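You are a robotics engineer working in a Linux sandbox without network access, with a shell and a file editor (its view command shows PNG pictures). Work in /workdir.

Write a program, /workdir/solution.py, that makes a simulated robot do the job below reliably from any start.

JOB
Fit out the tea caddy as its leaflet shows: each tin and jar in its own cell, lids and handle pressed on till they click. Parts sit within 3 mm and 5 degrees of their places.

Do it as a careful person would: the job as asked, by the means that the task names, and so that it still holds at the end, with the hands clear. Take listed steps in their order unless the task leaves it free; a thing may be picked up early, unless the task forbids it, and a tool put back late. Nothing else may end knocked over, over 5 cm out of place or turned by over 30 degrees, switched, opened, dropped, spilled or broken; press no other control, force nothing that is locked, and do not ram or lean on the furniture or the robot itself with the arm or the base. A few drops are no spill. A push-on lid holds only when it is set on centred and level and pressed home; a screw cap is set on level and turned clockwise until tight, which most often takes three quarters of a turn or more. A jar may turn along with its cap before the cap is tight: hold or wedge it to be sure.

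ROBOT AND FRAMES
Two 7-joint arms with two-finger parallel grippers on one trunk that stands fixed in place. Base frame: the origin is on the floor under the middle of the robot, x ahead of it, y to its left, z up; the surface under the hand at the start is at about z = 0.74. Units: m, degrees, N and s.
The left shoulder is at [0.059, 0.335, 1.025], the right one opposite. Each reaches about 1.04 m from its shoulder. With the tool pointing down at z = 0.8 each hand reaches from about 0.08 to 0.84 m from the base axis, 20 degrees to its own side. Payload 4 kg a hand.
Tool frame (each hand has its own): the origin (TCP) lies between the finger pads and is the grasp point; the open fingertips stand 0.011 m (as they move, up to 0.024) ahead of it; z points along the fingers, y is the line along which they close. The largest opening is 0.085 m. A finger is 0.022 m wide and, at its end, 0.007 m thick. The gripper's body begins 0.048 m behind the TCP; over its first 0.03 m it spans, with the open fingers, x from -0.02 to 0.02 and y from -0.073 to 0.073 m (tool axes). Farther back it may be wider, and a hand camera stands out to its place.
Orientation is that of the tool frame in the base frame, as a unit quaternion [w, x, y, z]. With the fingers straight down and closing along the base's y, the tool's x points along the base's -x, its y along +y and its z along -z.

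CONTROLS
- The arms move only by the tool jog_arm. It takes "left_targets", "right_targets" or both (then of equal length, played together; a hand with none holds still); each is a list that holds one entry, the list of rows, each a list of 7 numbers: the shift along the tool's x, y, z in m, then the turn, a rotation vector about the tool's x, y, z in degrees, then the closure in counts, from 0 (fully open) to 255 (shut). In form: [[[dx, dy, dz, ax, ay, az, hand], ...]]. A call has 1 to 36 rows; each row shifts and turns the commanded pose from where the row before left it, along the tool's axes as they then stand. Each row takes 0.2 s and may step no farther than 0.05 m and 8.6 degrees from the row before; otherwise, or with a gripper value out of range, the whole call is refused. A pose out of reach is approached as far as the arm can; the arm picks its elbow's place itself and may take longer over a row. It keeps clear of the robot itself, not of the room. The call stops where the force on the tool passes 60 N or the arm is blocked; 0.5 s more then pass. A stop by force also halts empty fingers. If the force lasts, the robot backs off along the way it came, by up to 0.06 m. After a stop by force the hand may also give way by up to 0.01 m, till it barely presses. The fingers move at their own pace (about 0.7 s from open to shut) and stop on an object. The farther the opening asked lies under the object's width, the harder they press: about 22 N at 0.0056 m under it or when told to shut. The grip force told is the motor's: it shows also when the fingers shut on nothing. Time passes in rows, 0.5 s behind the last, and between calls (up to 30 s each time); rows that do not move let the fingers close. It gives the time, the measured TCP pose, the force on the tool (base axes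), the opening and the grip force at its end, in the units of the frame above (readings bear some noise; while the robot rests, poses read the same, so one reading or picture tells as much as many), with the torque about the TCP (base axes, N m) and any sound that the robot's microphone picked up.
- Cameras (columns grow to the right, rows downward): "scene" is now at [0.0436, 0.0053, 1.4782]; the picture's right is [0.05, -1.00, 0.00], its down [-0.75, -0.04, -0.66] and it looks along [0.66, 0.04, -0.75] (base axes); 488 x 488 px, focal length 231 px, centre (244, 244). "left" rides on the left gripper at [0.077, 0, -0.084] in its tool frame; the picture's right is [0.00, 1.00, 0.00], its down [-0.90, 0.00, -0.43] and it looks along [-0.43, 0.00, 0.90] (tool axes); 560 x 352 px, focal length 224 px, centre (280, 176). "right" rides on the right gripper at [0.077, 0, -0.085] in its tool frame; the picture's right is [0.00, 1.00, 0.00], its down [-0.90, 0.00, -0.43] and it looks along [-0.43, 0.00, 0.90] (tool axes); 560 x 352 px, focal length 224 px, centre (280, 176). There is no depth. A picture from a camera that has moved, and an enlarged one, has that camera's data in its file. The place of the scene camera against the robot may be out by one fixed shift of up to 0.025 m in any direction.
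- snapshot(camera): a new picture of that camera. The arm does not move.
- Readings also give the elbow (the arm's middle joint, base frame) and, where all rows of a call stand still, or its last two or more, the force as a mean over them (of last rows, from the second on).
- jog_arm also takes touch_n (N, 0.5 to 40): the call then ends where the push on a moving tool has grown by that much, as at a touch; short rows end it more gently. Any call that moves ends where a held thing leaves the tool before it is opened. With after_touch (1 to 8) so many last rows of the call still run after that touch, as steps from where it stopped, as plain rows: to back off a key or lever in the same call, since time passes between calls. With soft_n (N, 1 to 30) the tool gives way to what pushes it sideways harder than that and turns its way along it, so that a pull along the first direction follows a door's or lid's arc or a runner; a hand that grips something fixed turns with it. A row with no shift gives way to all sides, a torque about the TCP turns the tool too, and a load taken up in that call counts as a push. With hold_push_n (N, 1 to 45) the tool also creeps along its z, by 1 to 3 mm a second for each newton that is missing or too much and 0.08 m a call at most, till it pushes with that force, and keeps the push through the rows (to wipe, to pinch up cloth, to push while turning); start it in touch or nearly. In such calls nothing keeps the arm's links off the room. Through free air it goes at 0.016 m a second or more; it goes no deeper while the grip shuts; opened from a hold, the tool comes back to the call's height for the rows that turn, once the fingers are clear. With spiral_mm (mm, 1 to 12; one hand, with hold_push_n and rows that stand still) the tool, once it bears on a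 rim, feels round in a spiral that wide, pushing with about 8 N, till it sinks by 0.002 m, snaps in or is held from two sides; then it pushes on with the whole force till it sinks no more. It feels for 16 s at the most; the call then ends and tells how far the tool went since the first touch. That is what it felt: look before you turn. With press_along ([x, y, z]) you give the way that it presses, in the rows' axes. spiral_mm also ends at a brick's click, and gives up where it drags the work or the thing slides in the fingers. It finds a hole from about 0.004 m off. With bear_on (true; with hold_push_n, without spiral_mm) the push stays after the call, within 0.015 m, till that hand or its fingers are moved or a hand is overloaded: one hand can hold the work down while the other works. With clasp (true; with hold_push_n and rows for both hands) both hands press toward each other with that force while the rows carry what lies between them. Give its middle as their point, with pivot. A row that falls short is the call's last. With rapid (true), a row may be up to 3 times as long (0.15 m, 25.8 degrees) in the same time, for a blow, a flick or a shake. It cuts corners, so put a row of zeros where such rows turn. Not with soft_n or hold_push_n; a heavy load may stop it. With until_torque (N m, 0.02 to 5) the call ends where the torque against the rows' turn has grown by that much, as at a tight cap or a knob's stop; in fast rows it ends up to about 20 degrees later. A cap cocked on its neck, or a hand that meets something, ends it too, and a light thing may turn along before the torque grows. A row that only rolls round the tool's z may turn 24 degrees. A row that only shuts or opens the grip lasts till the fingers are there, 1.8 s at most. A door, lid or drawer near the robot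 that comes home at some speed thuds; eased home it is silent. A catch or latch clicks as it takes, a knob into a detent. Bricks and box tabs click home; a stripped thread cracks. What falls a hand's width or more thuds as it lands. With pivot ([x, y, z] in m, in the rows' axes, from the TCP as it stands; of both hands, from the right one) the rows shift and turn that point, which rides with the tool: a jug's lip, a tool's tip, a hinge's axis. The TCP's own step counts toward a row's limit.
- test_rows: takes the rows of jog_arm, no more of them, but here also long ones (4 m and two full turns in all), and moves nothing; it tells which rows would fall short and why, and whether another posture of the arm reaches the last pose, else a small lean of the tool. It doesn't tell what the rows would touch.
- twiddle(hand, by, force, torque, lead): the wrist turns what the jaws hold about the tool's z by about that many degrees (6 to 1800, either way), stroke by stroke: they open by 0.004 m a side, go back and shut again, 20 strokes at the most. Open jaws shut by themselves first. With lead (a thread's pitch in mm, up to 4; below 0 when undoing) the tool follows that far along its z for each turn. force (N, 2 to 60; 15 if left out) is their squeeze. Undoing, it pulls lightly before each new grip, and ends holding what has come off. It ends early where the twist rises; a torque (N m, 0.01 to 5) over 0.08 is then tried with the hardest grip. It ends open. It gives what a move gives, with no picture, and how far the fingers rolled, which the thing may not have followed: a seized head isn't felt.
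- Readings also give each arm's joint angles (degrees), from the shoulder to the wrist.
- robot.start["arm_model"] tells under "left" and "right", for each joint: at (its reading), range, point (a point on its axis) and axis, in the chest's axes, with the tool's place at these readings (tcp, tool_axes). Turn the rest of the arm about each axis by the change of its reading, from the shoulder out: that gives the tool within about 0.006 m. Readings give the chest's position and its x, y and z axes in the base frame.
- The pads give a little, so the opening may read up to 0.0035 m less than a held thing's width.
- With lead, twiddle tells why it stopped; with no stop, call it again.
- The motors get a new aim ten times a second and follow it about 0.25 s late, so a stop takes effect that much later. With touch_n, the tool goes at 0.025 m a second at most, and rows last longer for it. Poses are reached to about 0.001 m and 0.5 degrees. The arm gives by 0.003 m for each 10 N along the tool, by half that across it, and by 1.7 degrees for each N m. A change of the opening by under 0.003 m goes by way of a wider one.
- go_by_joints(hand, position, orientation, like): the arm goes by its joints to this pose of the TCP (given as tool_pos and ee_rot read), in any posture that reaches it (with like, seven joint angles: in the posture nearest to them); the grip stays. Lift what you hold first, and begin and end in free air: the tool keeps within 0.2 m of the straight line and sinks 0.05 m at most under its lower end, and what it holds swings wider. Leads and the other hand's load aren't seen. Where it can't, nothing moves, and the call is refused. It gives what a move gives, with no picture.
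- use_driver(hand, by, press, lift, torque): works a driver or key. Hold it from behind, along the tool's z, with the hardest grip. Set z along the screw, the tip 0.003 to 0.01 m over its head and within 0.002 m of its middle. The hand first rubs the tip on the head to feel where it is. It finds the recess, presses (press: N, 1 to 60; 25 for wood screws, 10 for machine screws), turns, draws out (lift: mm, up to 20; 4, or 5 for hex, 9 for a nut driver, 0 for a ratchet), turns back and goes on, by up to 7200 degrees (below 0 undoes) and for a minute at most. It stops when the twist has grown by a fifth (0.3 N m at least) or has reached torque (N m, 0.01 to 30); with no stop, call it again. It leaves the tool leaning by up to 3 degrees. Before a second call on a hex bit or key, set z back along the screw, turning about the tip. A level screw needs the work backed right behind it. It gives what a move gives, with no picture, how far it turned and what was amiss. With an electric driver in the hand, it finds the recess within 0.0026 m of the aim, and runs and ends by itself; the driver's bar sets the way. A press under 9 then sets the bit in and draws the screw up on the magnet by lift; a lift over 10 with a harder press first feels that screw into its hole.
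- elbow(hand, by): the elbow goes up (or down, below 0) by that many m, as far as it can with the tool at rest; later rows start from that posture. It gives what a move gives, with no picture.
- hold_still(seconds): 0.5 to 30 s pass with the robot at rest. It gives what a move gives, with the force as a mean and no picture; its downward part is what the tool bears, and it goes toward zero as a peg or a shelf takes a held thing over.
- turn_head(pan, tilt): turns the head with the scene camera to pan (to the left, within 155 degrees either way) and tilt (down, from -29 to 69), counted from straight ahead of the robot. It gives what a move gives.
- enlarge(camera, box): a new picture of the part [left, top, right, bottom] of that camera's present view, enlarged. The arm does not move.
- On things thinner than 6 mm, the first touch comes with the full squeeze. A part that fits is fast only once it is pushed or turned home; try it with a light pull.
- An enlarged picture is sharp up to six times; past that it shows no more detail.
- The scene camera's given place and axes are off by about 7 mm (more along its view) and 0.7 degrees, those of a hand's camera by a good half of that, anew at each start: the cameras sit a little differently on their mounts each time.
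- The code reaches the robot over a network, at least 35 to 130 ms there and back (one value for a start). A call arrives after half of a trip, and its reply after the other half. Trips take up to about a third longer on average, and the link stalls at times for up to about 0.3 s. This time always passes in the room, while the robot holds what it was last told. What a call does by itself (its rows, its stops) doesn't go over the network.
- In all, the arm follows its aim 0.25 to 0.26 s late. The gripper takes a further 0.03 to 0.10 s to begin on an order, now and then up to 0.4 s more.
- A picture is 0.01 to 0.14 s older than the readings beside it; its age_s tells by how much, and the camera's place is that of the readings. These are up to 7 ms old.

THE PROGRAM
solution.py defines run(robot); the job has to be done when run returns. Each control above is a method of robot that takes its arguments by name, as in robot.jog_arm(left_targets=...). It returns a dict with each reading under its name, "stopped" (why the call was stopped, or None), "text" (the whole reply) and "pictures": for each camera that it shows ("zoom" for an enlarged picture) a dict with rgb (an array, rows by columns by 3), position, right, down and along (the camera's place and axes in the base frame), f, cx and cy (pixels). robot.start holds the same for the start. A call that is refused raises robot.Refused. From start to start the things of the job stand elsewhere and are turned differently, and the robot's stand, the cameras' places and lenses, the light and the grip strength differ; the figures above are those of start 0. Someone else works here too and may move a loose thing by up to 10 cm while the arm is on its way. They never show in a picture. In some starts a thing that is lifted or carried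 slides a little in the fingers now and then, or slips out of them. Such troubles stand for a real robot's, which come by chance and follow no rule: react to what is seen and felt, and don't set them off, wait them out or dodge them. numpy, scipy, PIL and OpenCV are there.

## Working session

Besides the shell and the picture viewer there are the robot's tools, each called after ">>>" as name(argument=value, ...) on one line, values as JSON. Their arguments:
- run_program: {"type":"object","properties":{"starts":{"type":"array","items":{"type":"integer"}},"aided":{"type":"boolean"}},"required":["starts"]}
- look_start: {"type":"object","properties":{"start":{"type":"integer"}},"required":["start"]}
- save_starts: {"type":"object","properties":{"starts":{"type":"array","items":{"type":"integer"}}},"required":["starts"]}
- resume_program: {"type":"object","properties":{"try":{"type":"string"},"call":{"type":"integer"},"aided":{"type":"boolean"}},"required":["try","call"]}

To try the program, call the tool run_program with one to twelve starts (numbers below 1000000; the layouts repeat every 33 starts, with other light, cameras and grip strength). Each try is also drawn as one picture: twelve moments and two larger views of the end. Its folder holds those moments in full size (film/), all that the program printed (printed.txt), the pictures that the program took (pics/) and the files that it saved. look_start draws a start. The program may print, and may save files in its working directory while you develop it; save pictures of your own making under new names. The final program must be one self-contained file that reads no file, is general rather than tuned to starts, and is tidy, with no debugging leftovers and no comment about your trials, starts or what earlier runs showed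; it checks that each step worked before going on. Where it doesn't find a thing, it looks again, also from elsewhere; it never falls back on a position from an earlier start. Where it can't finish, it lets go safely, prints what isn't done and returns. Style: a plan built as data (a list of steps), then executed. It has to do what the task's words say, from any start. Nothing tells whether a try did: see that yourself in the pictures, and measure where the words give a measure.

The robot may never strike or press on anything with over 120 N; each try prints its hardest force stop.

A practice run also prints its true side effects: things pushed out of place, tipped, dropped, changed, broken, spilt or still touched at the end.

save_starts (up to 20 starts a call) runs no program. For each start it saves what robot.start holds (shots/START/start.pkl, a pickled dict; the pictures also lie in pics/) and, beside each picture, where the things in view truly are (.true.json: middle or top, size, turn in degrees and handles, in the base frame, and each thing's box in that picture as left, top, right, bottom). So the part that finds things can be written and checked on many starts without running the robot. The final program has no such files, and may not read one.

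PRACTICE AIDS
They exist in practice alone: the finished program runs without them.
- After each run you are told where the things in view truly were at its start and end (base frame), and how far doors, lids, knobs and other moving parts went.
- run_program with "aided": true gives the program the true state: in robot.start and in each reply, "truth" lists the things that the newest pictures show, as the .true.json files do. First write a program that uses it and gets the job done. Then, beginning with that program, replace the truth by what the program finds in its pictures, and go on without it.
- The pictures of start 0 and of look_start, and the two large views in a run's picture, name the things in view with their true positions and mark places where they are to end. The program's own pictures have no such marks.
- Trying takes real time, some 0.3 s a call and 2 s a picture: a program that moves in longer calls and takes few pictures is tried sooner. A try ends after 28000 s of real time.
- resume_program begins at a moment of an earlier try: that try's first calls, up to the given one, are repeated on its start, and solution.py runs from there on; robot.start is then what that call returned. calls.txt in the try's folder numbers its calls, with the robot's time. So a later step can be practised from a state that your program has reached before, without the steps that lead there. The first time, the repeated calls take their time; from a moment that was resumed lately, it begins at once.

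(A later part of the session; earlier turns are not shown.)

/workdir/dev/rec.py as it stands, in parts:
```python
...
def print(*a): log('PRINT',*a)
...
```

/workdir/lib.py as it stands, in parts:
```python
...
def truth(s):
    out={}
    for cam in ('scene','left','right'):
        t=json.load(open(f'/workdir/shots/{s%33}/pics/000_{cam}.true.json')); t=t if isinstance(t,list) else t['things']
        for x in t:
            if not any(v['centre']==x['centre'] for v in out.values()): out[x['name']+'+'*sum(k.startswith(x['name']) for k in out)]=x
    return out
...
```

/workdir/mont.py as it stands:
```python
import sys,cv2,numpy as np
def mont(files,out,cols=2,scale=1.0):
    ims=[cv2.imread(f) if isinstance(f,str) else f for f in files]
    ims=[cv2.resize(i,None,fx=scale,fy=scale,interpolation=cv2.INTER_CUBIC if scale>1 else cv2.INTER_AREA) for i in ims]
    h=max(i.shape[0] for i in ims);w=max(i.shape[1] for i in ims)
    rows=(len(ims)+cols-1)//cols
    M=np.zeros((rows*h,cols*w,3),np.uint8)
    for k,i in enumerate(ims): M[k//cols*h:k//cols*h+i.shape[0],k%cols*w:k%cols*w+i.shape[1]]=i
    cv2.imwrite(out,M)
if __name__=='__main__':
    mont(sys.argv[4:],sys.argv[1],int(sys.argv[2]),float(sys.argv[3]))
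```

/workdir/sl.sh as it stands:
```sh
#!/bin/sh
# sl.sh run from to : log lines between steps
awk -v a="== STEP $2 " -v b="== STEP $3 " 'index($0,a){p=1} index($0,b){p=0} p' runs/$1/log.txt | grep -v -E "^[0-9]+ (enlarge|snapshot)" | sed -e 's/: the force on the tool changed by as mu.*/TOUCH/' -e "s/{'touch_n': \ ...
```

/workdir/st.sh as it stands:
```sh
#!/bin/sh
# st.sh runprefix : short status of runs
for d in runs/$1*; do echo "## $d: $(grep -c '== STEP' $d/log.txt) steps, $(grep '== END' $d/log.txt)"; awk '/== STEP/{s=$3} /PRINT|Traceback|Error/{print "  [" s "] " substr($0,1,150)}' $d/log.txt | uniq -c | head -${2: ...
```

```bash
cd /workdir && cat lib.py ft.py; ls runs; ls runs/016_start1 | head -40; ./sl.sh 016_start1 4 5 170
```

```text
"""offline access to the source parts and to recorded runs"""
import glob,pickle,os,json,sys
_src=''.join(open(f).read() for f in sorted(glob.glob('/workdir/src/*.py')))
open('/tmp/_lib_src.py','w').write(_src)
exec(compile(_src,'/tmp/_lib_src.py','exec'))
from mont import mont
np.set_printoptions(precision=4,suppress=True,linewidth=170)
def rundir(r): return r if os.path.isdir(str(r)) else glob.glob(f'/workdir/runs/{int(r):03d}_*')[0]
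def calls(r):
    d=rundir(r); f=open(d+'/calls.pkl','rb'); out=[]
    while True:
        try: out.append(pickle.load(f))
        except EOFError: return out
@lru_cache(None)
def picfiles(d):
    ns=[n for n,name,kw,r in calls(d)[1:] if isinstance(r,dict) and r['pictures']]
    fs=sorted((f for f in glob.glob(d+'/pics/*.png') if not os.path.basename(f).startswith('000_')),key=lambda f:int(os.path.basename(f).split('_')[0]))
    if len(fs)!=len(ns): print('picture count mismatch',len(fs),len(ns))
    return dict(zip(ns,fs))
def with_rgb(d,n,r):
    r=dict(r); r['pictures']={k:dict(v,rgb=cv2.imread(picfiles(d)[n] if n else f'{d}/pics/000_{k}.png')[:,:,::-1].copy()) for k,v in r['pictures'].items()}; return r
class Done(BaseException): pass
class Replay:
    class Refused(Exception): pass
    def __init__(s,r,stop=None):
        s.d=rundir(r); s.c=calls(r); s.n=0; s.stop=stop; s.start=with_rgb(s.d,0,s.c[0][3])
    def __getattr__(s,name):
        def f(**kw):
            s.n+=1
            if s.n>=len(s.c) or (s.stop and s.n>s.stop): raise Done('end')
            n,nm,k,r=s.c[s.n]
            if nm!=name and {nm,name}!={'snapshot','enlarge'}: raise Done(f'diverged at {n}: {nm} vs {name}')
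            if isinstance(r,str): raise s.Refused(r)
            return with_rgb(s.d,n,r)
        return f
def pictures(r):
    """rig and {call: Picture}"""
    rp=Replay(r); rig=Rig(rp); P={}
    for n,name,kw,rep in rp.c[1:]:
        if isinstance(rep,str): continue
        rig.readings.update(rep)
        if name in('snapshot','enlarge'):
            cam={'left':rig.left.camera,'right':rig.right.camera,'scene':rig.head}[kw['camera']]
            P[n]=Picture(*with_rgb(rp.d,n,rep)['pictures'].values(),cam,join(a.solids for a in rig.arms)); P[n].tool={a.side:a.pose for a in rig.arms}; P[n].n=n
    return rig,P
def draw(p,things=(),scale=1,others=Solids(),gamma=1,arms=False,label=None,dots=True):
    im=np.uint8((p.rgb[:,:,::-1]/255)**gamma*255); im=cv2.resize(im,None,fx=scale,fy=scale,interpolation=cv2.INTER_CUBIC)
    def dot(u,c):
        u=np.rint((u+.5)*scale-.5).astype(int)
        if 0<=u[0]<im.shape[1] and 0<=u[1]<im.shape[0]: im[u[1]:u[1]+1+(scale>1.5),u[0]:u[0]+1+(scale>1.5)]=c
    for t in things:
        pts,_=t.kind.edges(apply(inv(t.frame),p.eye)); W=apply(t.frame,pts); W=W[p.shows(W,others+join([Solids()]+[o.solids for o in things if o is not t]),t.solids)]
        for u in p.project(W): dot(u,(0,255,0))
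        if label and len(W): cv2.putText(im,t.name[:7],tuple(int(x) for x in p.project(t.middle)*scale),0,.4,(255,0,255))
    if arms:
        W=p.arms.wire; W=W[apply(inv(p.frame),W)[:,2]>.01]
        for u in p.project(W): dot(u,(255,255,0))
    cv2.putText(im,str(getattr(p,'n','')),(3,16),0,.55,(255,255,0),1)
    return im

def rectify(p,o,ex,ey,w,h,res,gamma=.7):
    xs=(np.arange(int(w/res))+.5)*res-w/2; ys=(np.arange(int(h/res))+.5)*res-h/2
    X=np.array(o)+xs[None,:,None]*np.array(ex)-ys[:,None,None]*np.array(ey)
    u=p.project(X).astype(np.float32)
    return np.uint8((cv2.remap(p.rgb,u[...,0],u[...,1],cv2.INTER_CUBIC)[:,:,::-1].clip(0,255)/255)**gamma*255).copy()

def truth(s):
    out={}
    for cam in ('scene','left','right'):
        t=json.load(open(f'/workdir/shots/{s%33}/pics/000_{cam}.true.json')); t=t if isinstance(t,list) else t['things']
        for x in t:
            if not any(v['centre']==x['centre'] for v in out.values()): out[x['name']+'+'*sum(k.startswith(x['name']) for k in out)]=x
    return out
def survey13(s):
    rig,P=pictures(f'runs/013_start{s}'); f,a,b=pickle.load(open('/tmp/cal13.pkl','rb'))[s]
    rig.left.camera.correction=a; rig.head.correction=b
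    return rig,P,Thing('caddy',CADDY,f),[P[n] for n in range(5,11)]
from lib import *
c=calls('runs/'+sys.argv[1]); side=sys.argv[2]; np.set_printoptions(precision=2)
for n in eval(sys.argv[3]):
    _,name,kw,r=c[n]
    if side+'_force' not in r or name!='jog_arm': continue
    R=Rotation.from_quat(np.roll(r[side+'_ee_rot'],-1)).as_matrix(); h,t=heading_and_swing(pose(rotation=R))
    print(n,{k:v for k,v in kw.items() if k in('touch_n','hold_push_n')},(np.array(r[side+'_tool_pos'])*1000).round(1),round(h,1),t[:2],'F',r[side+'_force'],'T',r[side+'_wrist_torque'],[ (k,str(v)[:60]) for k,v in r.items() if 'mean' in k or 'push' in k])
002_start1
004_start0
005_start0
006_start0
007_start0
008_start0
009_start0
010_start0
011_start0
012_start0
013_start1
013_start13
013_start16
013_start20
013_start22
013_start26
013_start29
013_start3
013_start30
013_start4
013_start7
013_start9
014_start0
015_start0
015_start1
015_start2
015_start3
016_start0
016_start1
016_start2
016_start3
016_start5
016_start6
calls.pkl
calls.txt
film
film.png
log.txt
pics
printed.txt
solution.py
state122.pkl
state157.pkl
state195.pkl
state252.pkl
state286.pkl
state319.pkl
state341.pkl
state360.pkl
state392.pkl
state412.pkl
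state42.pkl
state446.pkl
state478.pkl
state507.pkl
state525.pkl
state558.pkl
state588.pkl
state608.pkl
state643.pkl
state662.pkl
state696.pkl
state714.pkl
state746.pkl
state765.pkl
state797.pkl
state814.pkl
state85.pkl
state853.pkl
== STEP 4 black tea call 252 t 337.6 cpu 55
254 341.6 jog l 10 [0.3603 0.4797 1.068] F [-0.9 0.3 0.0] w 0.0123 
255 343.7 jog r 1 [0.5426 -0.0962 1.0344] F [0.7 -0.2 -0.2] w 0.0625 
257 348.3 jog r 19 [0.7174 -0.1627 0.9284] F [0.7 -0.3 0.4] w 0.0625 
 M black tea True [0.82 0.82] d [ 0.7 0.7 -0. ] [ 0. -0. 0.] err [-0.8 -0.7 -0.5] yaw 0.0 lean 0.0/0
 M mint tea True [0.93 0.92] d [ 0.4 1.1 -0. ] [ 0. 0. -0.] err [-0.5 -0.6 -0.5] yaw 0.0 lean 0.0/0
 M lemon tea True [0.76 0.79] d [ 1.1 0.4 -0. ] [-0. 0. 0.] err [-1.4 -0.8 -0.5] yaw 0.0 lean 0.0/0
 M cocoa True [0.84 0.82] d [0.2 1.1 0. ] [-0. -0. 0.] err [ 0.1 -0.5 -0.3] yaw 0.0 lean 0.0/0
 M coffee True [0.85 0.87] d [ 1.1 1.2 -0. ] [ 0. -0. 0.] err [-1.4 -1.2 -0.3] yaw 0.0 lean 0.0/0
 M honey True [0.92 0.93] d [ 0.5 -0.4 -0. ] [-0. 0. 0.] err [-1.6 -0.4 -0.3] yaw 0.0 lean 0.0/0
 M lid True [0.57 0.6] d [ 0.3 -0.7 0. ] [-0. -0. 0.] err [-1.2 -0.6 -0.4] yaw 0.0 lean 0.0/0
259 349.9 jog r 2 [0.7201 -0.1617 0.8577] F [-0.3 0.2 1.2] w 0.0625 
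 M black tea True [0.81 0.79] d [ 0. 0.2 -0. ] [ 0. -0. -0.] err [-0.8 -0.4 -0.5] yaw 0.0 lean 0.0/0
261 351.0 jog r 1 [0.7182 -0.1615 0.8472] F [-0.3 0.2 0.2] w 0.0625 
262 353.1 jog r 8 t4 [0.718 -0.1629 0.818] F [0.5 0.4 0.2] w 0.0625 
263 353.9 jog r 1 [0.718 -0.1627 0.8184] F [0.2 0.4 0.4] w 0.0625 
264 355.6 jog r 1 [0.718 -0.1628 0.8185] F [-0.8 -0.4 0.5] w 0.0491 
265 356.9 jog r 4 [0.7178 -0.1616 0.8479] F [0.0 -1.3 -0.5] w 0.0491 
266 358.3 jog r 4 [0.7172 -0.1626 0.8782] F [-0.1 -0.3 -1.1] w 0.0491 
267 359.1 jog r 1 [0.7178 -0.163 0.9159] F [0.3 0.3 -1.1] w 0.0491 
269 360.8 jog r 5 [0.5826 0.0045 0.9352] F [0.8 -0.2 -0.5] w 0.0491 
270 361.5 jog r 1 [0.5831 0.0056 0.934] F [0.2 -0.1 -1.2] w 0.0491 
 M caddy True [0.92 0.94] d [-1.1 0. 0. ] [ 0. -0. 0.2] err [-0.7 -0.5 -0.1] yaw 0.1 lean 0.0/0
 M held black tea True [0.93 0.94] d [ 0. -0.4 0. ] [ 0.2 -0.1 0. ] err [-0.5 -0.7 -1. ] yaw 0.0 lean 0.0/0
273 363.1 jog r 2 [0.5823 0.0065 0.8745] F [-0.2 0.2 -0.4] w 0.0491 
 M caddy True [0.9 0.9] d [ 0.6 -0.2 0. ] [ 0. -0. -0.] err [-0.1 -0.7 -0.1] yaw 0.1 lean 0.0/0
 M held black tea True [0.94 0.93] d [ 0.1 -0.4 0.2] [ 0.1 -0.1 0. ] err [-1.2 -1.2 -0.3] yaw 0.0 lean 0.2/0
276 364.4 jog r 1 [0.5835 0.0065 0.8673] F [1.1 -0.5 -0.9] w 0.0491 
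277 365.2 jog r 1 [0.5833 0.0064 0.8675] F [0.3 -0.4 0.0] w 0.0491 
278 367.9 jog r 10 t2 [0.5852 0.0078 0.8466] F [0.8 0.2 -1.3] w 0.0491 
279 370.7 jog r 11 t3 [0.5843 0.0066 0.8263] F [1.0 -1.6 -1.4] w 0.0491 
280 371.5 jog r 1 [0.5844 0.0066 0.8263] F [0.3 -0.4 -0.1] w 0.0491 
281 373.0 jog r 10 t5 [0.5848 0.008 0.8235] F [-0.2 0.3 -0.3] w 0.0491 )TOUCH
 PRESS black tea True [1.1 1.5 0.2] []
282 373.9 jog r 1 [0.5848 0.0071 0.8236] F [-0.7 -0.8 -0.3] w 0.0551 
283 375.7 jog r 6 [0.5837 0.0076 0.8629] F [0.6 0.6 0.2] w 0.0551 
284 377.1 jog r 4 [0.5506 0.0707 1.0002] F [-0.6 -0.7 -0.9] w 0.0551 
285 377.9 jog r 1 [0.5488 0.0705 0.9999] F [0.2 0.6 -0.7] w 0.0551 
 M caddy True [0.87 0.87] d [-0.6 -0.6 0. ] [ 0. 0. -0.] err [-0.7 -1.2 -0.1] yaw 0.1 lean 0.0/0
 M black tea True [0.94 0.94] d [1.3 1.5 0. ] [0. 0. 0.] err [-1.3 -2.3 -0.5] yaw 0.0 lean 0.0/0
 OFF black 2.0
== STEP 4 black tea call 319 t 415.8 cpu 59
321 420.7 jog r 14 [0.3583 -0.4772 1.0735] F [-0.5 0.4 0.2] w 0.0548 
322 421.5 jog r 1 [0.3592 -0.4781 1.071] F [0.1 -0.9 -0.8] w 0.0548 
323 423.4 jog l 1 [0.36 0.4806 1.0674] F [1.0 0.4 -0.1] w 0.0632 
325 426.8 jog l 13 [0.5818 0.0087 0.9296] F [0.4 -0.1 0.3] w 0.0632 
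 M black tea True [0.87 0.87] d [1.3 0.9 0. ] [-0. -0. -0.] err [-0.3 -0.8 -0.5] yaw 0.0 lean 0.0/0
 M mint tea None None d [0. 0. 0.] [-0. 0. -0.] err [-0.5 -0.6 -0.5] yaw 0.0 lean 0.0/0
 M cocoa True [0.85 0.85] d [ 0.8 -0.5 0. ] [-0. 0. 0.] err [ 0.8 -1. -0.3] yaw 0.0 lean 0.0/0
327 428.2 jog l 2 [0.5857 0.0082 0.8611] F [0.2 -0.3 -0.5] w 0.0632 
 M black tea True [0.79 0.78] d [-0.4 0.4 -0. ] [ 0. -0. 0.] err [-0.7 -0.4 -0.5] yaw 0.0 lean 0.0/0
329 429.3 jog l 1 [0.5862 0.0081 0.8509] F [-0.5 0.4 0.3] w 0.0632 
330 431.4 jog l 8 t4 [0.5857 0.0076 0.8219] F [-0.9 0.1 -0.3] w 0.0627 
331 432.3 jog l 1 [0.5858 0.0075 0.8224] F [0.5 -0.1 -1.0] w 0.0627 
332 433.9 jog l 1 [0.5859 0.0077 0.8225] F [-0.5 0.6 1.9] w 0.0483 
333 434.6 jog l 1 [0.5858 0.0087 0.8253] F [-0.1 -0.3 -1.8] w 0.0483 
334 435.4 jog l 1 [0.5838 0.0048 0.8256] F [-0.2 0.5 -1.3] w 0.0483 
335 437.0 jog l 10 t5 [0.5841 0.0046 0.8227] F [-0.8 -0.6 -0.3] w 0.0483 TOUCH
 PRESS black tea True [ 0.3 -0.5 0.2] []
336 437.9 jog l 1 [0.5841 0.0046 0.8226] F [0.5 0.7 -0.7] w 0.0556 
337 439.7 jog l 6 [0.5838 0.0042 0.8625] F [0.8 -0.6 -0.5] w 0.0556 
339 441.3 jog l 5 [0.5426 -0.0075 1.0012] F [0.2 0.3 -0.3] w 0.0556 
340 442.1 jog l 1 [0.5423 -0.0089 0.9987] F [0.0 -0.3 0.3] w 0.0556 
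 M caddy True [0.93 0.94] d [ 1.4 -0. 0. ] [-0. -0. -0.1] err [ 0.2 -0.9 -0.1] yaw 0.0 lean 0.0/0
 M green tea True [0.94 0.94] d [-0.2 0.5 -0. ] [-0. -0. 0.] err [-0.1 -0.3 -0.5] yaw 0.0 lean 0.0/0
 M black tea True [0.8 0.79] d [-0.9 -1.7 -0. ] [-0. -0. -0.] err [-0.6 -1.3 -0.5] yaw 0.0 lean 0.0/0
 OFF green 1.2 black 2.0
== STEP 6 mint tea call 341 t 442.1 cpu 60
343 446.6 jog l 17 [0.3591 0.4796 1.0695] F [-0.9 0.6 -0.3] w 0.0556 
344 447.4 jog l 1 [0.3602 0.4791 1.0696] F [1.0 0.3 0.5] w 0.0556 
345 449.1 jog r 1 [0.3583 -0.479 1.0707] F [-0.4 0.6 0.1] w 0.0627 
347 452.9 jog r 12 [0.6925 -0.0974 0.9225] F [-0.6 0.5 -0.4] w 0.0627 
 M mint tea True [0.86 0.86] d [-0.9 -0.4 -0. ] [-0. -0. -0.] err [-1.4 -0.9 -0.5] yaw 0.0 lean 0.0/0
 M cocoa True [0.86 0.85] d [-1.5 0.3 -0. ] [-0. -0. 0.] err [-0.7 -0.8 -0.3] yaw 0.0 lean 0.0/0
 M lemon tea True [0.82 0.82] d [-0.6 0. -0. ] [-0. 0. -0.] err [-1.9 -0.8 -0.5] yaw 0.0 lean 0.0/0
 M lid True [0.74 0.78] d [-0.6 0.5 0. ] [ 0. -0. -0.] err [-1.7 -0.1 -0.4] yaw 0.0 lean 0.0/0
349 455.1 jog r 2 [0.7067 -0.0896 0.856] F [-0.7 -0.2 -0.5] w 0.0627 
 M mint tea False [0.13 0.18] d [0. 0. 0.] [ 0. -0. -0.] err [ 51.6 -16.9 -0.5] yaw 0.0 lean 0.0/0
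!! TROUBLE the mint tea is not where it was
PRINT mint tea: the mint tea is not where it was
351 457.1 jog r 6 [0.7054 -0.089 0.9149] F [-0.5 -0.6 -0.6] w 0.0627 
352 457.9 jog r 1 [0.7056 -0.089 0.9189] F [0.0 0.6 -0.5] w 0.0627 
354 461.8 jog r 13 [0.3589 -0.4787 1.0694] F [-0.7 0.6 0.1] w 0.0627 
 M caddy True [0.99 0.99] d [-0. 0.6 -0. ] [-0. 0. -0.1] err [ 0.1 -0.2 -0.1] yaw -0.1 lean 0.0/0
 M lid True [0.98 0.98] d [-0. -0. 0.] [-0. -0. -0.] err [-1.6 1.6 -0.4] yaw 0.0 lean 0.0/0
 M sugar True [0.67 0.68] d [-0.3 -0. -0. ] [-0. -0. -0.] err [-2. 0.9 -0.3] yaw 0.0 lean 0.0/0
 M lid True [0.97 0.97] d [0.3 0.1 0. ] [-0. -0. -0.] err [-1.5 0. -0.4] yaw 0.0 lean 0.0/0
 M honey True [0.94 0.94] d [-0.5 0.3 -0. ] [-0. -0. 0.] err [-2.1 -0.1 -0.3] yaw 0.0 lean 0.0/0
 M cocoa True [0.9 0.9] d [ 0.5 -0.9 -0. ] [0. 0. 0.] err [-0.2 -1.7 -0.3] yaw 0.0 lean 0.0/0
 M lemon tea True [0.87 0.89] d [-0.5 -0.5 -0. ] [-0. -0. 0.] err [-2.5 -1.3 -0.5] yaw 0.0 lean 0.0/0
 M handle True [0.81 0.82] d [ 0.4 -1.7 -0. ] [-0. 0. 0.] 
 M lid True [0.93 0.93] d [-1.5 -1. -0. ] [-0. -0. -0.] err [30.7 99.8 4.6] yaw 0.0 lean 0.0/0
 M lid True [0.97 0.97] d [ 0. -0.1 0. ] [-0. -0. -0.] err [-4.7 -1.2 -0.4] yaw 0.0 lean 0.0/0
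 M coffee True [0.89 0.89] d [-1.1 -1.4 -0. ] [-0. 0. 0.] err [-2.5 -2.6 -0.3] yaw 0.0 lean 0.0/0
 D [('mint tea' 0.88 [665.0 -71.0 781.0])] lost []
 D [] lost []
== STEP 6 mint tea call 360 t 461.8 cpu 68
361 470.6 jog r 1 [0.3578 -0.4786 1.0695] F [0.9 0.2 0.9] w 0.0627 
363 473.9 jog r 12 [0.6643 -0.0691 0.922] F [-0.4 0.5 -0.5] w 0.0627 
 M cocoa True [0.75 0.77] d [-1. 1.3 0. ] [-0. -0. 0.] err [-1.2 -0.4 -0.3] yaw 0.0 lean 0.0/0
 M mint tea True [0.84 0.83] d [-0.4 0.9 -0. ] [ 0. -0. 0.] err [-1. -0.1 -0.5] yaw 0.0 lean 0.0/0
 M lid True [0.9 0.9] d [ 0.3 0.5 -0. ] [-0. -0. 0.] err [-1.2 0.5 -0.4] yaw 0.0 lean 0.0/0
365 475.3 jog r 2 [0.6655 -0.0684 0.8509] F [0.0 0.6 1.0] w 0.0627 
 M mint tea True [0.75 0.79] d [-0.3 -0.4 0. ] [0. 0. 1.] err [-1.3 -0.5 -0.5] yaw 0.0 lean 0.0/0
367 476.3 jog r 1 [0.6647 -0.0699 0.842] F [0.4 1.2 -0.1] w 0.0627 
368 478.5 jog r 8 t4 [0.6651 -0.0705 0.8131] F [-0.4 -0.4 -0.8] w 0.0627 
369 479.2 jog r 1 [0.6653 -0.0706 0.8137] F [0.8 0.0 -0.1] w 0.0627 
370 480.7 jog r 1 [0.6654 -0.0709 0.8137] F [-0.9 -0.5 -0.4] w 0.0488 
371 482.1 jog r 4 [0.6651 -0.0705 0.844] F [-0.3 0.5 -2.0] w 0.0488 
372 483.4 jog r 4 [0.6647 -0.0711 0.8727] F [-0.2 0.0 -1.4] w 0.0488 
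373 484.8 jog r 3 [0.5922 -0.1023 0.9162] F [-0.2 -0.2 0.1] w 0.0488 
375 487.2 jog r 5 [0.4174 -0.0099 0.934] F [-0.6 -0.2 -1.2] w 0.0488 
376 488.1 jog r 2 [0.4736 0.0436 0.9342] F [-0.3 0.8 -0.4] w 0.0488 
 M caddy True [0.93 0.93] d [-1.3 -0.2 0. ] [ 0. -0. 0.3] err [-1.1 -0.4 -0.1] yaw 0.2 lean 0.0/0
 M held mint tea True [0.86 0.89] d [ 1.1 -0.9 0.9] [-0. 0.1 0. ] err [-0.9 -0.3 0.9] yaw 0.0 lean 0.3/0
379 489.7 jog r 2 [0.4714 0.0447 0.8746] F [-0.4 0.0 -1.1] w 0.0488 
 M caddy True [1.0 1.0] d [-0.2 -0.6 0. ] [ 0. 0. -0.] err [-1.3 -1.1 -0.1] yaw 0.1 lean 0.0/0
 M held mint tea True [0.89 0.88] d [-0. -0.3 0.4] [-0.1 -0.1 0. ] err [-1.1 -0.4 0.7] yaw 0.0 lean 0.0/0
382 491.9 jog r 1 [0.4708 0.0439 0.8657] F [-0.3 -0.2 -1.0] w 0.0488 
383 492.6 jog r 1 [0.4707 0.045 0.8664] F [0.4 -0.4 -0.8] w 0.0488 
384 495.2 jog r 10 t2 [0.4709 0.0453 0.8487] F [-0.5 0.6 -0.5] w 0.0488 
385 498.0 jog r 11 t3 [0.4699 0.0448 0.8266] F [-0.6 -0.3 -0.5] w 0.0488 
386 498.7 jog r 1 [0.4699 0.0449 0.8253] F [0.0 0.5 -0.9] w 0.0488 
387 500.1 jog r 9 t5 [0.47 0.045 0.8237] F [-0.2 -0.2 0.2] w 0.0488 )TOUCH
 PRESS mint tea True [-0.7 0.4 1.3] []
388 501.1 jog r 1 [0.4701 0.045 0.8236] F [-0.2 -0.4 -0.2] w 0.0547 
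389 502.9 jog r 6 [0.4703 0.0454 0.8655] F [0.5 -0.4 -0.2] w 0.0547 
391 504.6 jog r 5 [0.5471 0.0712 1.0015] F [-0.2 -0.4 0.2] w 0.0547 
 M caddy True [0.83 0.83] d [ 0.3 0.5 -0. ] [ 0. -0. 0.] err [-0.9 -0.5 -0.1] yaw 0.1 lean 0.0/0
 M mint tea True [0.81 0.82] d [-1.5 0.4 0. ] [ 0. 0. -0.] err [-0.9 -0.5 -0.5] yaw 0.0 lean 0.0/0
 M green tea True [0.83 0.83] d [ 0.2 -0.4 -0. ] [ 0. -0. 0.] err [-1. -0.4 -0.5] yaw 0.0 lean 0.0/0
 M black tea True [0.97 0.97] d [-0.1 -0.2 0. ] [ 0. -0. -0.] err [-1.7 -1. -0.5] yaw 0.0 lean 0.0/0
PRINT the black tea does not sit well and is set in again
 OFF green 0.7 mint 1.6
== STEP 4 black tea call 392 t 504.6 cpu 70
394 509.5 jog r 14 [0.3595 -0.4796 1.0684] F [-0.1 0.2 0.0] w 0.0547 
395 510.4 jog l 1 [0.3601 0.4792 1.0697] F [-0.5 0.1 -0.4] w 0.063 
397 514.4 jog l 13 [0.5838 0.0044 0.9344] F [-0.4 -0.4 0.3] w 0.063 
 M black tea True [0.77 0.77] d [0.9 0.8 0. ] [-0. -0. 0.] err [-0.9 -0.2 -0.5] yaw 0.0 lean 0.0/0
 M cocoa True [0.85 0.85] d [ 1.5 -0.6 0. ] [-0. 0. 0.] err [ 0.3 -1. -0.3] yaw 0.0 lean 0.0/0
 M lid True [0.85 0.84] d [-1. -1.2 0. ] [ 0. -0. -0.] err [-2.2 -0.7 -0.4] yaw 0.0 lean 0.0/0
399 516.5 jog l 2 [0.5838 0.0044 0.861] F [0.9 -0.2 -0.5] w 0.063 
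 M black tea True [0.86 0.87] d [-0.1 -0.1 -0. ] [ 0. -0. 0.] err [-0.9 -0.3 -0.5] yaw 0.0 lean 0.0/0
401 517.7 jog l 1 [0.5831 0.0047 0.8517] F [0.0 0.1 -0.1] w 0.063 
402 519.9 jog l 8 t4 [0.5827 0.0046 0.8217] F [-0.4 -0.7 -0.3] w 0.063 
403 520.6 jog l 1 [0.5827 0.0045 0.822] F [-0.4 -0.2 0.4] w 0.063 
404 522.1 jog l 1 [0.5828 0.0046 0.8222] F [0.3 0.2 0.5] w 0.0482 
405 522.9 jog l 1 [0.5829 0.0047 0.8255] F [0.4 -0.5 -1.3] w 0.0482 
406 523.7 jog l 1 [0.5822 0.0061 0.8247] F [-0.9 -0.7 -1.5] w 0.0482 
407 525.2 jog l 9 t5 [0.5823 0.0064 0.8225] F [-0.8 0.8 -0.5] w 0.0482 TOUCH
 PRESS black tea True [-0.8 0.4 0.3] []
408 526.2 jog l 1 [0.5823 0.0065 0.8224] F [-0.2 -0.3 0.2] w 0.0557 
409 527.9 jog l 6 [0.5827 0.006 0.8623] F [-0.4 -0.6 0.4] w 0.0557 
411 529.6 jog l 5 [0.543 -0.0082 0.9994] F [0.4 0.1 -0.3] w 0.0557 
 M caddy True [0.96 0.96] d [-0. -0. -0.] [-0. -0. -0.1] err [-1. -0.6 -0.1] yaw 0.0 lean 0.0/0
 M mint tea True [0.9 0.9] d [ 0.5 -0.1 -0. ] [-0. 0. -0.] err [-0.5 -0.6 -0.5] yaw 0.0 lean 0.0/0
 M green tea True [0.88 0.88] d [ 0.3 -0.1 -0. ] [-0. 0. -0.] err [-0.8 -0.5 -0.5] yaw 0.0 lean 0.0/0
 M black tea True [0.62 0.79] d [-1.7 -0.7 -0. ] [-0. -0. 0.] err [-1.6 -0.9 -0.5] yaw 0.0 lean 0.0/0
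 OFF green 0.5 mint 1.0 black 1.9
== STEP 7 lemon tea call 412 t 529.6 cpu 71
414 534.9 jog l 17 [0.3603 0.4805 1.0714] F [-0.3 -0.8 0.0] w 0.0557 
415 535.8 jog r 1 [0.3597 -0.4799 1.069] F [0.3 -0.1 0.3] w 0.0628 
417 539.5 jog r 11 [0.717 -0.2337 0.9282] F [0.3 0.1 0.2] w 0.0628 
418 541.0 jog r 1 [0.7171 -0.2348 0.9271] F [-0.8 -0.3 0.5] w 0.0628 
 M lemon tea True [0.82 0.83] d [ 1.5 0.6 -0. ] [ 0. 0. -0.] err [-1. -0.7 -0.5] yaw 0.0 lean 0.0/0
 M coffee True [0.94 0.89] d [1.2 1.8 0. ] [-0. -0. -0.] err [-1.3 -0.9 -0.3] yaw 0.0 lean 0.0/0
 M lid True [0.84 0.89] d [ 1.2 1.3 -0. ] [ 0. -0. -0.] err [ 31.9 101.2 4.6] yaw 0.0 lean 0.0/0
 M honey True [0.87 0.87] d [ 0.8 0.1 -0. ] [-0. 0. 0.] err [-1.3 0.1 -0.3] yaw 0.0 lean 0.0/0
 M lid None None d [0. 0. 0.] [0. 0. 0.] err [-2.2 -0.7 -0.4] yaw 0.0 lean 0.0/0
420 542.4 jog r 2 [0.7197 -0.235 0.8569] F [0.7 0.5 0.0] w 0.0628 
 M lemon tea True [0.92 0.92] d [-0.5 -0.1 -0. ] [ 0. -0. 0.] err [-1.4 -0.7 -0.5] yaw 0.0 lean 0.0/0
422 543.4 jog r 1 [0.7188 -0.2351 0.8475] F [-0.7 0.2 -0.1] w 0.0628 
423 545.6 jog r 8 t4 [0.7189 -0.235 0.8172] F [-0.4 -0.6 -0.7] w 0.0628 
424 546.3 jog r 1 [0.7189 -0.235 0.8179] F [-1.2 0.2 -0.1] w 0.0628 
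425 547.8 jog r 1 [0.7187 -0.235 0.8184] F [0.8 0.5 0.1] w 0.0483 
426 549.2 jog r 4 [0.7181 -0.2352 0.8481] F [-1.3 0.7 0.0] w 0.0483 
427 550.7 jog r 4 [0.7182 -0.235 0.8773] F [0.4 -0.2 -1.4] w 0.0483 
428 551.6 jog r 1 [0.7178 -0.2357 0.9156] F [0.1 0.1 -0.5] w 0.0483 
430 554.2 jog r 10 [0.4141 0.0645 0.9329] F [1.3 -0.6 -1.7] w 0.0483 
 M caddy True [0.99 0.99] d [ 0. -1.1 -0. ] [0. 0. 0.] err [-1. -1.7 -0.1] yaw 0.1 lean 0.0/0
 M held lemon tea True [0.86 0.93] d [ 0.3 -0.7 -0.5] [ 0.1 0.2 -0. ] err [-0.7 -0.4 -0.5] yaw 0.0 lean 0.2/0
433 555.8 jog r 2 [0.4146 0.0635 0.8762] F [0.2 -0.1 -0.9] w 0.0483 
 M caddy True [0.99 0.99] d [-0.9 0.7 0. ] [0. 0. 0.1] err [-1.8 -1. -0.1] yaw 0.1 lean 0.0/0
 M held lemon tea True [0.92 0.91] d [ 0.6 -0.3 1. ] [-0.1 -0. 0. ] err [-0.5 -0.6 0.8] yaw 0.0 lean 0.3/0
436 557.1 jog r 1 [0.4135 0.0637 0.8673] F [-0.6 0.7 0.1] w 0.0483 
437 557.9 jog r 1 [0.4135 0.0637 0.867] F [-0.6 0.1 -0.4] w 0.0483 
438 560.5 jog r 10 t2 [0.4154 0.0627 0.8487] F [-0.5 0.1 -1.2] w 0.0483 
439 563.2 jog r 11 t3 [0.4162 0.0628 0.8279] F [0.5 -0.2 -0.9] w 0.0483 
440 564.0 jog r 1 [0.4161 0.0639 0.8262] F [0.1 0.0 -0.1] w 0.0483 
441 565.5 jog r 10 t5 [0.4156 0.0629 0.8234] F [0.8 0.0 -0.2] w 0.0483 )TOUCH
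 PRESS lemon tea True [ 1.6 -0.9 0.5] []
442 566.5 jog r 1 [0.4145 0.0631 0.8237] F [0.3 0.1 -0.2] w 0.0548 
443 568.2 jog r 6 [0.4157 0.0627 0.8647] F [-0.5 0.7 -0.3] w 0.0548 
445 570.0 jog r 5 [0.5482 0.0714 1.0014] F [-0.5 0.7 -0.4] w 0.0548 
 M caddy True [0.78 0.78] d [ 0.4 1.1 -0. ] [ 0. -0. 0.3] err [-1.5 0.1 -0.1] yaw 0.4 lean 0.0/0
 M lemon tea True [0.88 0.92] d [ 0.8 -0.4 -0. ] [ 0. 0. -0.] err [-1. -0. -0.5] yaw 0.0 lean 0.0/0
 M mint tea True [0.85 0.85] d [-0.3 0.1 0. ] [0. 0. 0.] err [-1.2 -0.1 -0.5] yaw 0.0 lean 0.0/0
 M green tea True [0.86 0.86] d [-0.1 0. -0. ] [0. 0. 0.] err [-1.2 0.3 -0.5] yaw 0.0 lean 0.0/0
 M black tea True [0.91 0.92] d [-0. -0.1 0. ] [ 0. -0. -0.] err [-1.8 0.1 -0.5] yaw 0.0 lean 0.0/0
 OFF green 0.6 mint 1.4 black 1.9 lemon 0.9
== STEP 8 lid call 446 t 570.0 cpu 74
448 576.1 jog r 14 [0.3592 -0.48 1.0694] F [0.7 -0.8 0.0] w 0.0548 
449 577.8 jog l 1 [0.3591 0.4814 1.0712] F [0.2 0.1 -0.4] w 0.0647 
451 583.1 jog l 23 [0.5735 -0.1398 0.9232] F [0.3 -0.7 0.6] w 0.0644 
452 583.8 jog l 1 [0.5735 -0.1386 0.8828] F [0.0 0.5 1.9] w 0.0649 
 M honey True [0.85 0.86] d [-0.3 0.4 0. ] [ 0. 0. -0.] err [-1.6 0.5 -0.3] yaw 0.0 lean 0.0/0
 M lid True [0.57 0.97] d [ 1.4 2.4 -0. ] [ 0. -0. 0.] err [-0.8 1.7 -0.4] yaw 0.0 lean 0.0/0
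 M sugar True [0.73 0.75] d [-0.1 0.5 -0. ] [ 0. -0. -0.] err [-2.1 1.4 -0.3] yaw 0.0 lean 0.0/0
454 585.5 jog l 2 [0.5712 -0.149 0.8102] F [0.5 0.3 -0.9] w 0.0649 
 M lid True [0.88 0.79] d [ 0.4 -1. -0. ] [-0. 0. -0.] err [-0.4 0.8 -0.4] yaw 0.0 lean 0.0/0
456 586.6 jog l 1 [0.5723 -0.1534 0.8] F [-0.2 -0.1 -0.5] w 0.0649 
457 588.7 jog l 8 t4 [0.5712 -0.1589 0.7692] F [0.6 0.5 0.6] w 0.0645 
458 589.5 jog l 1 [0.5715 -0.1588 0.7697] F [0.3 -0.6 -0.4] w 0.0645 
459 591.1 jog l 1 [0.5715 -0.1588 0.7697] F [-0.5 0.5 0.3] w 0.0509 
460 592.5 jog l 4 [0.5714 -0.1575 0.7998] F [-0.7 0.0 0.5] w 0.0509 
461 593.8 jog l 4 [0.5706 -0.1587 0.8316] F [0.1 0.3 0.1] w 0.0509 
462 595.4 jog l 1 [0.5718 -0.159 0.8655] F [0.9 0.2 -0.1] w 0.0509 
464 599.4 jog l 13 [0.576 0.0071 0.9281] F [0.8 0.0 0.0] w 0.0509 
 M caddy True [0.92 0.91] d [ 2. -0.5 0. ] [-0. -0. -0.4] err [ 0.5 -0.4 -0.1] yaw 0.0 lean 0.0/0
 M black tea True [0.88 0.88] d [-0.7 0.4 -0. ] [ 0. -0. 0.] err [-0.9 -0.5 -0.5] yaw 0.0 lean 0.0/0
 M held lid True [0.8 0.83] d [-0.4 -0.5 -0.3] [-0.4 -1. -0. ] err [-0.8 -0.6 -0.3] yaw 0.0 lean 1.0/0
467 601.2 jog l 2 [0.5788 0.0067 0.8695] F [-0.4 0.3 -1.0] w 0.0509 
 M caddy True [0.95 0.95] d [-0.1 0.1 0. ] [-0. -0. -0.] err [ 0.4 -0.3 -0.1] yaw 0.0 lean 0.0/0
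 M held lid True [0.93 0.96] d [ 0.1 -0. 1.2] [-0.3 -1. 0. ] err [-0.2 -0.9 1.3] yaw 0.0 lean 1.0/1
470 602.5 jog l 1 [0.5801 0.0077 0.861] F [0.4 -0.5 -0.1] w 0.0509 
471 603.3 jog l 1 [0.5792 0.0068 0.8609] F [0.0 -0.1 0.1] w 0.0509 
472 605.1 jog l 6 t2 [0.5792 0.0071 0.8497] F [0.2 -0.1 -0.4] w 0.0509 
473 607.6 jog l 10 t14 [0.5806 0.0067 0.8389] F [-0.8 0.8 11.7] w 0.0509 {'heard': 'snap'}
 PRESS lid True [ 1.3 -0.4 -7. ] ['snap']
474 609.0 jog l 1 [0.5803 0.0069 0.8387] F [0.5 0.0 -0.5] w 0.0574 
475 610.8 jog l 6 [0.5788 0.007 0.8713] F [0.7 -0.7 0.4] w 0.0574 
477 613.0 jog l 8 [0.5811 0.0981 1.0] F [-0.6 0.0 0.4] w 0.0574 
 M caddy True [0.87 0.87] d [ 0. -0.2 -0. ] [ 0. 0. -0.1] err [ 0.4 -0.5 -0.1] yaw -0.1 lean 0.0/0
 M lemon tea True [0.82 0.82] d [-0.5 -0.3 -0. ] [-0. -0. -0.] err [ 0.4 -0.1 -0.5] yaw 0.0 lean 0.0/0
 M mint tea True [0.94 0.93] d [-0.5 0.2 -0. ] [0. 0. 0.] err [ 0.1 -0.2 -0.5] yaw 0.0 lean 0.0/0
 M green tea True [0.88 0.88] d [-0.4 0.2 -0. ] [ 0. -0. 0.] err [ 0. -0.3 -0.5] yaw 0.0 lean 0.0/0
 M black tea True [0.82 0.81] d [ 1.1 0.3 -0. ] [ 0. 0. -0.] err [ 0.1 -0.4 1.6] yaw 0.0 lean 0.0/0
 OFF green 1.0 mint 1.9 black 1.3 lemon 0.8
== STEP 9 lid call 478 t 613.0 cpu 78
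479 615.2 jog l 1 [0.5812 0.0979 0.9997] F [-0.4 -0.4 -0.1] w 0.0646 
481 617.7 jog l 9 [0.3634 -0.1867 0.8731] F [-0.2 -0.4 0.0] w 0.0646 
 M sugar True [0.27 0.68] d [ 2.6 -1.7 0. ] [ 0. 0. -0.] err [ 0.5 -0.3 -0.3] yaw 0.0 lean 0.0/0
 M lid True [0.56 0.71] d [ 1.8 -2.9 0. ] [-0. -0. 0.] err [ 0.2 -1.3 -0.4] yaw 0.0 lean 0.0/0
483 619.4 jog l 2 [0.3657 -0.189 0.803] F [0.2 0.7 0.2] w 0.0646 
 M lid True [0.77 0.78] d [-1. 0.3 -0. ] [-0. -0. -0.] err [-0.7 -0.9 -0.4] yaw 0.0 lean 0.0/0
485 620.4 jog l 1 [0.3628 -0.1891 0.7937] F [0.3 0.7 0.0] w 0.0646 
486 622.5 jog l 8 t4 [0.3613 -0.1885 0.7634] F [0.5 1.5 -0.3] w 0.0646 
487 623.3 jog l 1 [0.3618 -0.189 0.7637] F [-0.6 0.2 1.1] w 0.0646 
488 624.8 jog l 1 [0.3618 -0.1889 0.7638] F [-1.1 0.3 0.1] w 0.0508 
489 626.1 jog l 4 [0.3617 -0.1883 0.7947] F [0.3 0.3 -0.4] w 0.0508 
490 627.5 jog l 4 [0.3638 -0.1891 0.8249] F [-0.7 0.7 0.7] w 0.0508 
491 628.3 jog l 1 [0.3615 -0.1889 0.869] F [0.5 0.2 -1.2] w 0.0508 
493 631.1 jog l 7 [0.5253 0.0245 0.9265] F [-0.3 0.2 -0.8] w 0.0508 
 M caddy True [0.94 0.95] d [ 0.1 -0.2 0. ] [ 0. -0. 0.1] err [ 0.5 -0.7 -0.1] yaw -0.0 lean 0.0/0
 M green tea True [0.94 0.95] d [-0.4 0.1 -0. ] [-0. -0. -0.] err [-0.2 -0.4 -0.5] yaw 0.0 lean 0.0/0
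 M held lid True [0.84 0.96] d [ 0.5 -0.8 1.5] [-0.4 -2.1 0. ] err [ 0.1 -0.7 0.8] yaw 0.0 lean 2.1/0
496 633.5 jog l 2 [0.5274 0.0272 0.8667] F [0.5 -0.1 0.0] w 0.0508 
 M caddy True [0.97 0.97] d [-0.4 0.3 0. ] [-0. -0. 0.] err [ 0.2 -0.4 -0.1] yaw 0.0 lean 0.0/0
 M held lid True [0.97 0.96] d [-0. -0.3 -0.1] [-0.1 -0.2 0. ] err [ 0.6 -1.2 0.8] yaw 0.0 lean 0.3/2
499 634.8 jog l 1 [0.5264 0.027 0.8594] F [0.6 0.0 -0.6] w 0.0508 
500 635.5 jog l 1 [0.5264 0.0275 0.8581] F [0.2 -0.1 -0.2] w 0.0508 
501 637.3 jog l 6 t2 [0.527 0.0271 0.8484] F [0.6 0.0 0.0] w 0.0508 
502 639.9 jog l 10 t14 [0.5282 0.027 0.8375] F [-1.3 1.0 11.4] w 0.0508 {'heard': 'snap'}
 PRESS lid True [ 1.9 -0.3 -7. ] ['snap']
503 641.2 jog l 1 [0.528 0.0272 0.8376] F [1.2 -0.8 0.8] w 0.0576 
504 643.0 jog l 6 [0.5263 0.0284 0.8702] F [-0.2 -0.9 -0.7] w 0.0576 
506 645.1 jog l 7 [0.5447 -0.0076 1.0016] F [0.9 0.4 1.1] w 0.0576 
 M caddy True [0.95 0.95] d [-0.3 -0.6 0. ] [-0. 0. -0.1] err [-0.1 -1. -0.1] yaw -0.1 lean 0.0/0
 M lemon tea True [0.81 0.78] d [-0.1 0.9 0. ] [-0. 0. 0.] err [-0.3 0.2 -0.5] yaw 0.0 lean 0.0/0
 M mint tea True [0.95 0.95] d [0.2 0.4 0. ] [ 0. 0. -0.] err [-0.3 -0.4 -0.5] yaw 0.0 lean 0.0/0
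 M green tea True [0.81 0.82] d [0.5 1.7 0. ] [-0. -0. -0.] err [-0.5 0. 1.6] yaw 0.0 lean 0.0/0
PRINT the green tea does not sit well and is set in again
 M black tea True [0.82 0.83] d [0.2 0. 0. ] [-0. -0. 0.] err [-0.2 -0.9 1.6] yaw 0.0 lean 0.0/0
 OFF mint 1.8 black 1.1 lemon 0.2
```

```bash
cd /workdir && ./st.sh 016 14; python - <<'E'
from lib import *
T=truth(1)
for k,v in T.items(): print(k,v)
E
```

```text
## runs/016_start0: 10 steps, == END 576 672.2 cpu 65 real 919
      1   [3] PRINT long divider: the long divider slipped out of the hand
      1   [3] PRINT long divider: no free way for the left hand
      6   [3] PRINT long divider: no long divider is in sight
      1   [3] PRINT Not done: long divider, black tea, green tea, mint tea, lemon tea, lid on the black tea, lid on the green tea, lid on the mint tea, lid on the l
## runs/016_start1: 28 steps, == END 894 1092.6 cpu 113 real 1523
      1   [1] PRINT the short divider does not sit well and is set in again
      1   [5] PRINT the black tea does not sit well and is set in again
      1   [6] PRINT mint tea: the mint tea is not where it was
      1   [6] PRINT the black tea does not sit well and is set in again
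      1   [9] PRINT the green tea does not sit well and is set in again
      1   [11] PRINT the lemon tea does not sit well and is set in again
      1   [12] PRINT the coffee does not sit well and is set in again
      1   [13] PRINT the mint tea does not sit well and is set in again
      1   [14] PRINT the lemon tea does not sit well and is set in again
      1   [15] PRINT the honey does not sit well and is set in again
      1   [16] PRINT the handle does not sit well and is set in again
      1   [16] PRINT The caddy is fitted out.
## runs/016_start2: 27 steps, == END 757 906.9 cpu 99 real 1288
      1   [9] PRINT the green tea does not sit well and is set in again
      1   [5] PRINT the green tea does not sit well and is set in again
      1   [10] PRINT the mint tea does not sit well and is set in again
      1   [15] PRINT the honey does not sit well and is set in again
      2   [16] PRINT the handle does not sit well and is set in again
      1   [16] PRINT the green tea does not sit well and is set in again
      5   [5] PRINT green tea: no grip on the green tea suits its place
      1   [5] PRINT Not done: green tea, handle
## runs/016_start3: 24 steps, == END 1095 1447.1 cpu 263 real 1922
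      1   [8] PRINT the black tea does not sit well and is set in again
      1   [4] PRINT the lemon tea does not sit well and is set in again
      1   [10] PRINT the mint tea does not sit well and is set in again
      1   [13] PRINT cocoa: the right arm was stopped: stopped in row 1 (right hand): the held thing left the tool; the commanded pose is now the measured one
      7   [13] PRINT cocoa: no cocoa is in sight
      1   [13] PRINT Not done: cocoa, sugar, honey, handle
## runs/016_start5: 15 steps, == END 471 682.9 cpu 190 real 1066
      1   [0] PRINT the short divider does not sit well and is set in again
      1   [0] PRINT short divider: the lid is not where it was
      1   [0] PRINT short divider: no free way for the left hand
      1   [2] PRINT short divider: the short divider slipped out of the hand
      1   [2] PRINT the short divider does not sit well and is set in again
      5   [3] PRINT long divider: no free way for the left hand
      1   [3] PRINT long divider: no grip on the long divider is free
      1   [3] PRINT long divider: no free way for the left hand
      1   [3] PRINT long divider: no grip on the long divider is free
      1   [3] PRINT Not done: long divider, black tea, green tea, mint tea, lemon tea, lid on the black tea, lid on the green tea, lid on the mint tea, lid on the l
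## runs/016_start6: 0 steps, == END 53 14.6 cpu 50 real 161
      8   [] PRINT short divider: the leaflet or a tray is not in sight
      1   [] PRINT Not done: short divider, short divider, short divider, long divider, black tea, green tea, mint tea, lemon tea, lid on the black tea, lid on the
tea caddy {'name': 'tea caddy', 'centre': [0.511, 0.063, 0.761], 'size': [0.278, 0.131, 0.042], 'yaw': 161.0, 'tilt': 0, 'foot_top_z': [0.74, 0.782], 'box': [203, 223, 262, 292]}
short divider {'name': 'short divider', 'centre': [0.605, 0.42, 0.766], 'size': [0.12, 0.005, 0.04], 'yaw': 0.0, 'tilt': 0, 'foot_top_z': [0.746, 0.786], 'box': [137, 219, 149, 247]}
short divider+ {'name': 'short divider', 'centre': [0.605, 0.36, 0.766], 'size': [0.12, 0.005, 0.04], 'yaw': 0.0, 'tilt': 0, 'foot_top_z': [0.746, 0.786], 'box': [153, 219, 164, 247]}
short divider++ {'name': 'short divider', 'centre': [0.605, 0.3, 0.766], 'size': [0.12, 0.005, 0.04], 'yaw': 0.0, 'tilt': 0, 'foot_top_z': [0.746, 0.786], 'box': [170, 219, 178, 248]}
long divider {'name': 'long divider', 'centre': [0.699, 0.36, 0.766], 'size': [0.238, 0.005, 0.04], 'yaw': -90.0, 'tilt': 0, 'foot_top_z': [0.746, 0.786], 'box': [134, 212, 193, 218]}
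black tea tin {'name': 'black tea tin', 'centre': [0.719, -0.162, 0.787], 'size': [0.049, 0.049, 0.084], 'yaw': 171.0, 'tilt': 0, 'foot_top_z': [0.745, 0.829], 'box': [284, 199, 298, 221]}
green tea tin {'name': 'green tea tin', 'centre': [0.869, -0.434, 0.782], 'size': [0.049, 0.049, 0.084], 'yaw': -85.0, 'tilt': 0, 'foot_top_z': [0.74, 0.824]}
mint tea tin {'name': 'mint tea tin', 'centre': [0.719, -0.086, 0.782], 'size': [0.049, 0.049, 0.084], 'yaw': -8.0, 'tilt': 0, 'foot_top_z': [0.74, 0.824], 'box': [266, 199, 279, 222]}
lemon tea tin {'name': 'lemon tea tin', 'centre': [0.72, -0.234, 0.787], 'size': [0.049, 0.049, 0.084], 'yaw': -90.0, 'tilt': 0, 'foot_top_z': [0.745, 0.829], 'box': [301, 199, 316, 221]}
coffee jar {'name': 'coffee jar', 'centre': [0.831, -0.231, 0.776], 'size': [0.049, 0.049, 0.072], 'yaw': 175.0, 'tilt': 0, 'foot_top_z': [0.74, 0.812], 'box': [297, 184, 310, 203]}
cocoa jar {'name': 'cocoa jar', 'centre': [0.722, 0.001, 0.776], 'size': [0.049, 0.049, 0.072], 'yaw': -81.0, 'tilt': 0, 'foot_top_z': [0.74, 0.812], 'box': [245, 201, 257, 221]}
sugar jar {'name': 'sugar jar', 'centre': [0.442, -0.181, 0.776], 'size': [0.049, 0.049, 0.072], 'yaw': -150.0, 'tilt': 0, 'foot_top_z': [0.74, 0.812], 'box': [296, 259, 313, 281]}
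honey jar {'name': 'honey jar', 'centre': [0.58, -0.256, 0.781], 'size': [0.049, 0.049, 0.072], 'yaw': -171.0, 'tilt': 0, 'foot_top_z': [0.745, 0.817], 'box': [311, 227, 328, 248]}
tin lid {'name': 'tin lid', 'centre': [0.364, -0.188, 0.748], 'size': [0.051, 0.051, 0.016], 'yaw': -4.0, 'tilt': 0, 'foot_top_z': [0.74, 0.756], 'box': [300, 287, 317, 303]}
tin lid+ {'name': 'tin lid', 'centre': [0.679, -0.473, 0.748], 'size': [0.051, 0.051, 0.016], 'yaw': -38.0, 'tilt': 0, 'foot_top_z': [0.74, 0.756], 'box': [359, 218, 374, 230]}
tin lid++ {'name': 'tin lid', 'centre': [0.57, -0.163, 0.753], 'size': [0.051, 0.051, 0.016], 'yaw': -108.0, 'tilt': 0, 'foot_top_z': [0.745, 0.761], 'box': [287, 238, 301, 251]}
```

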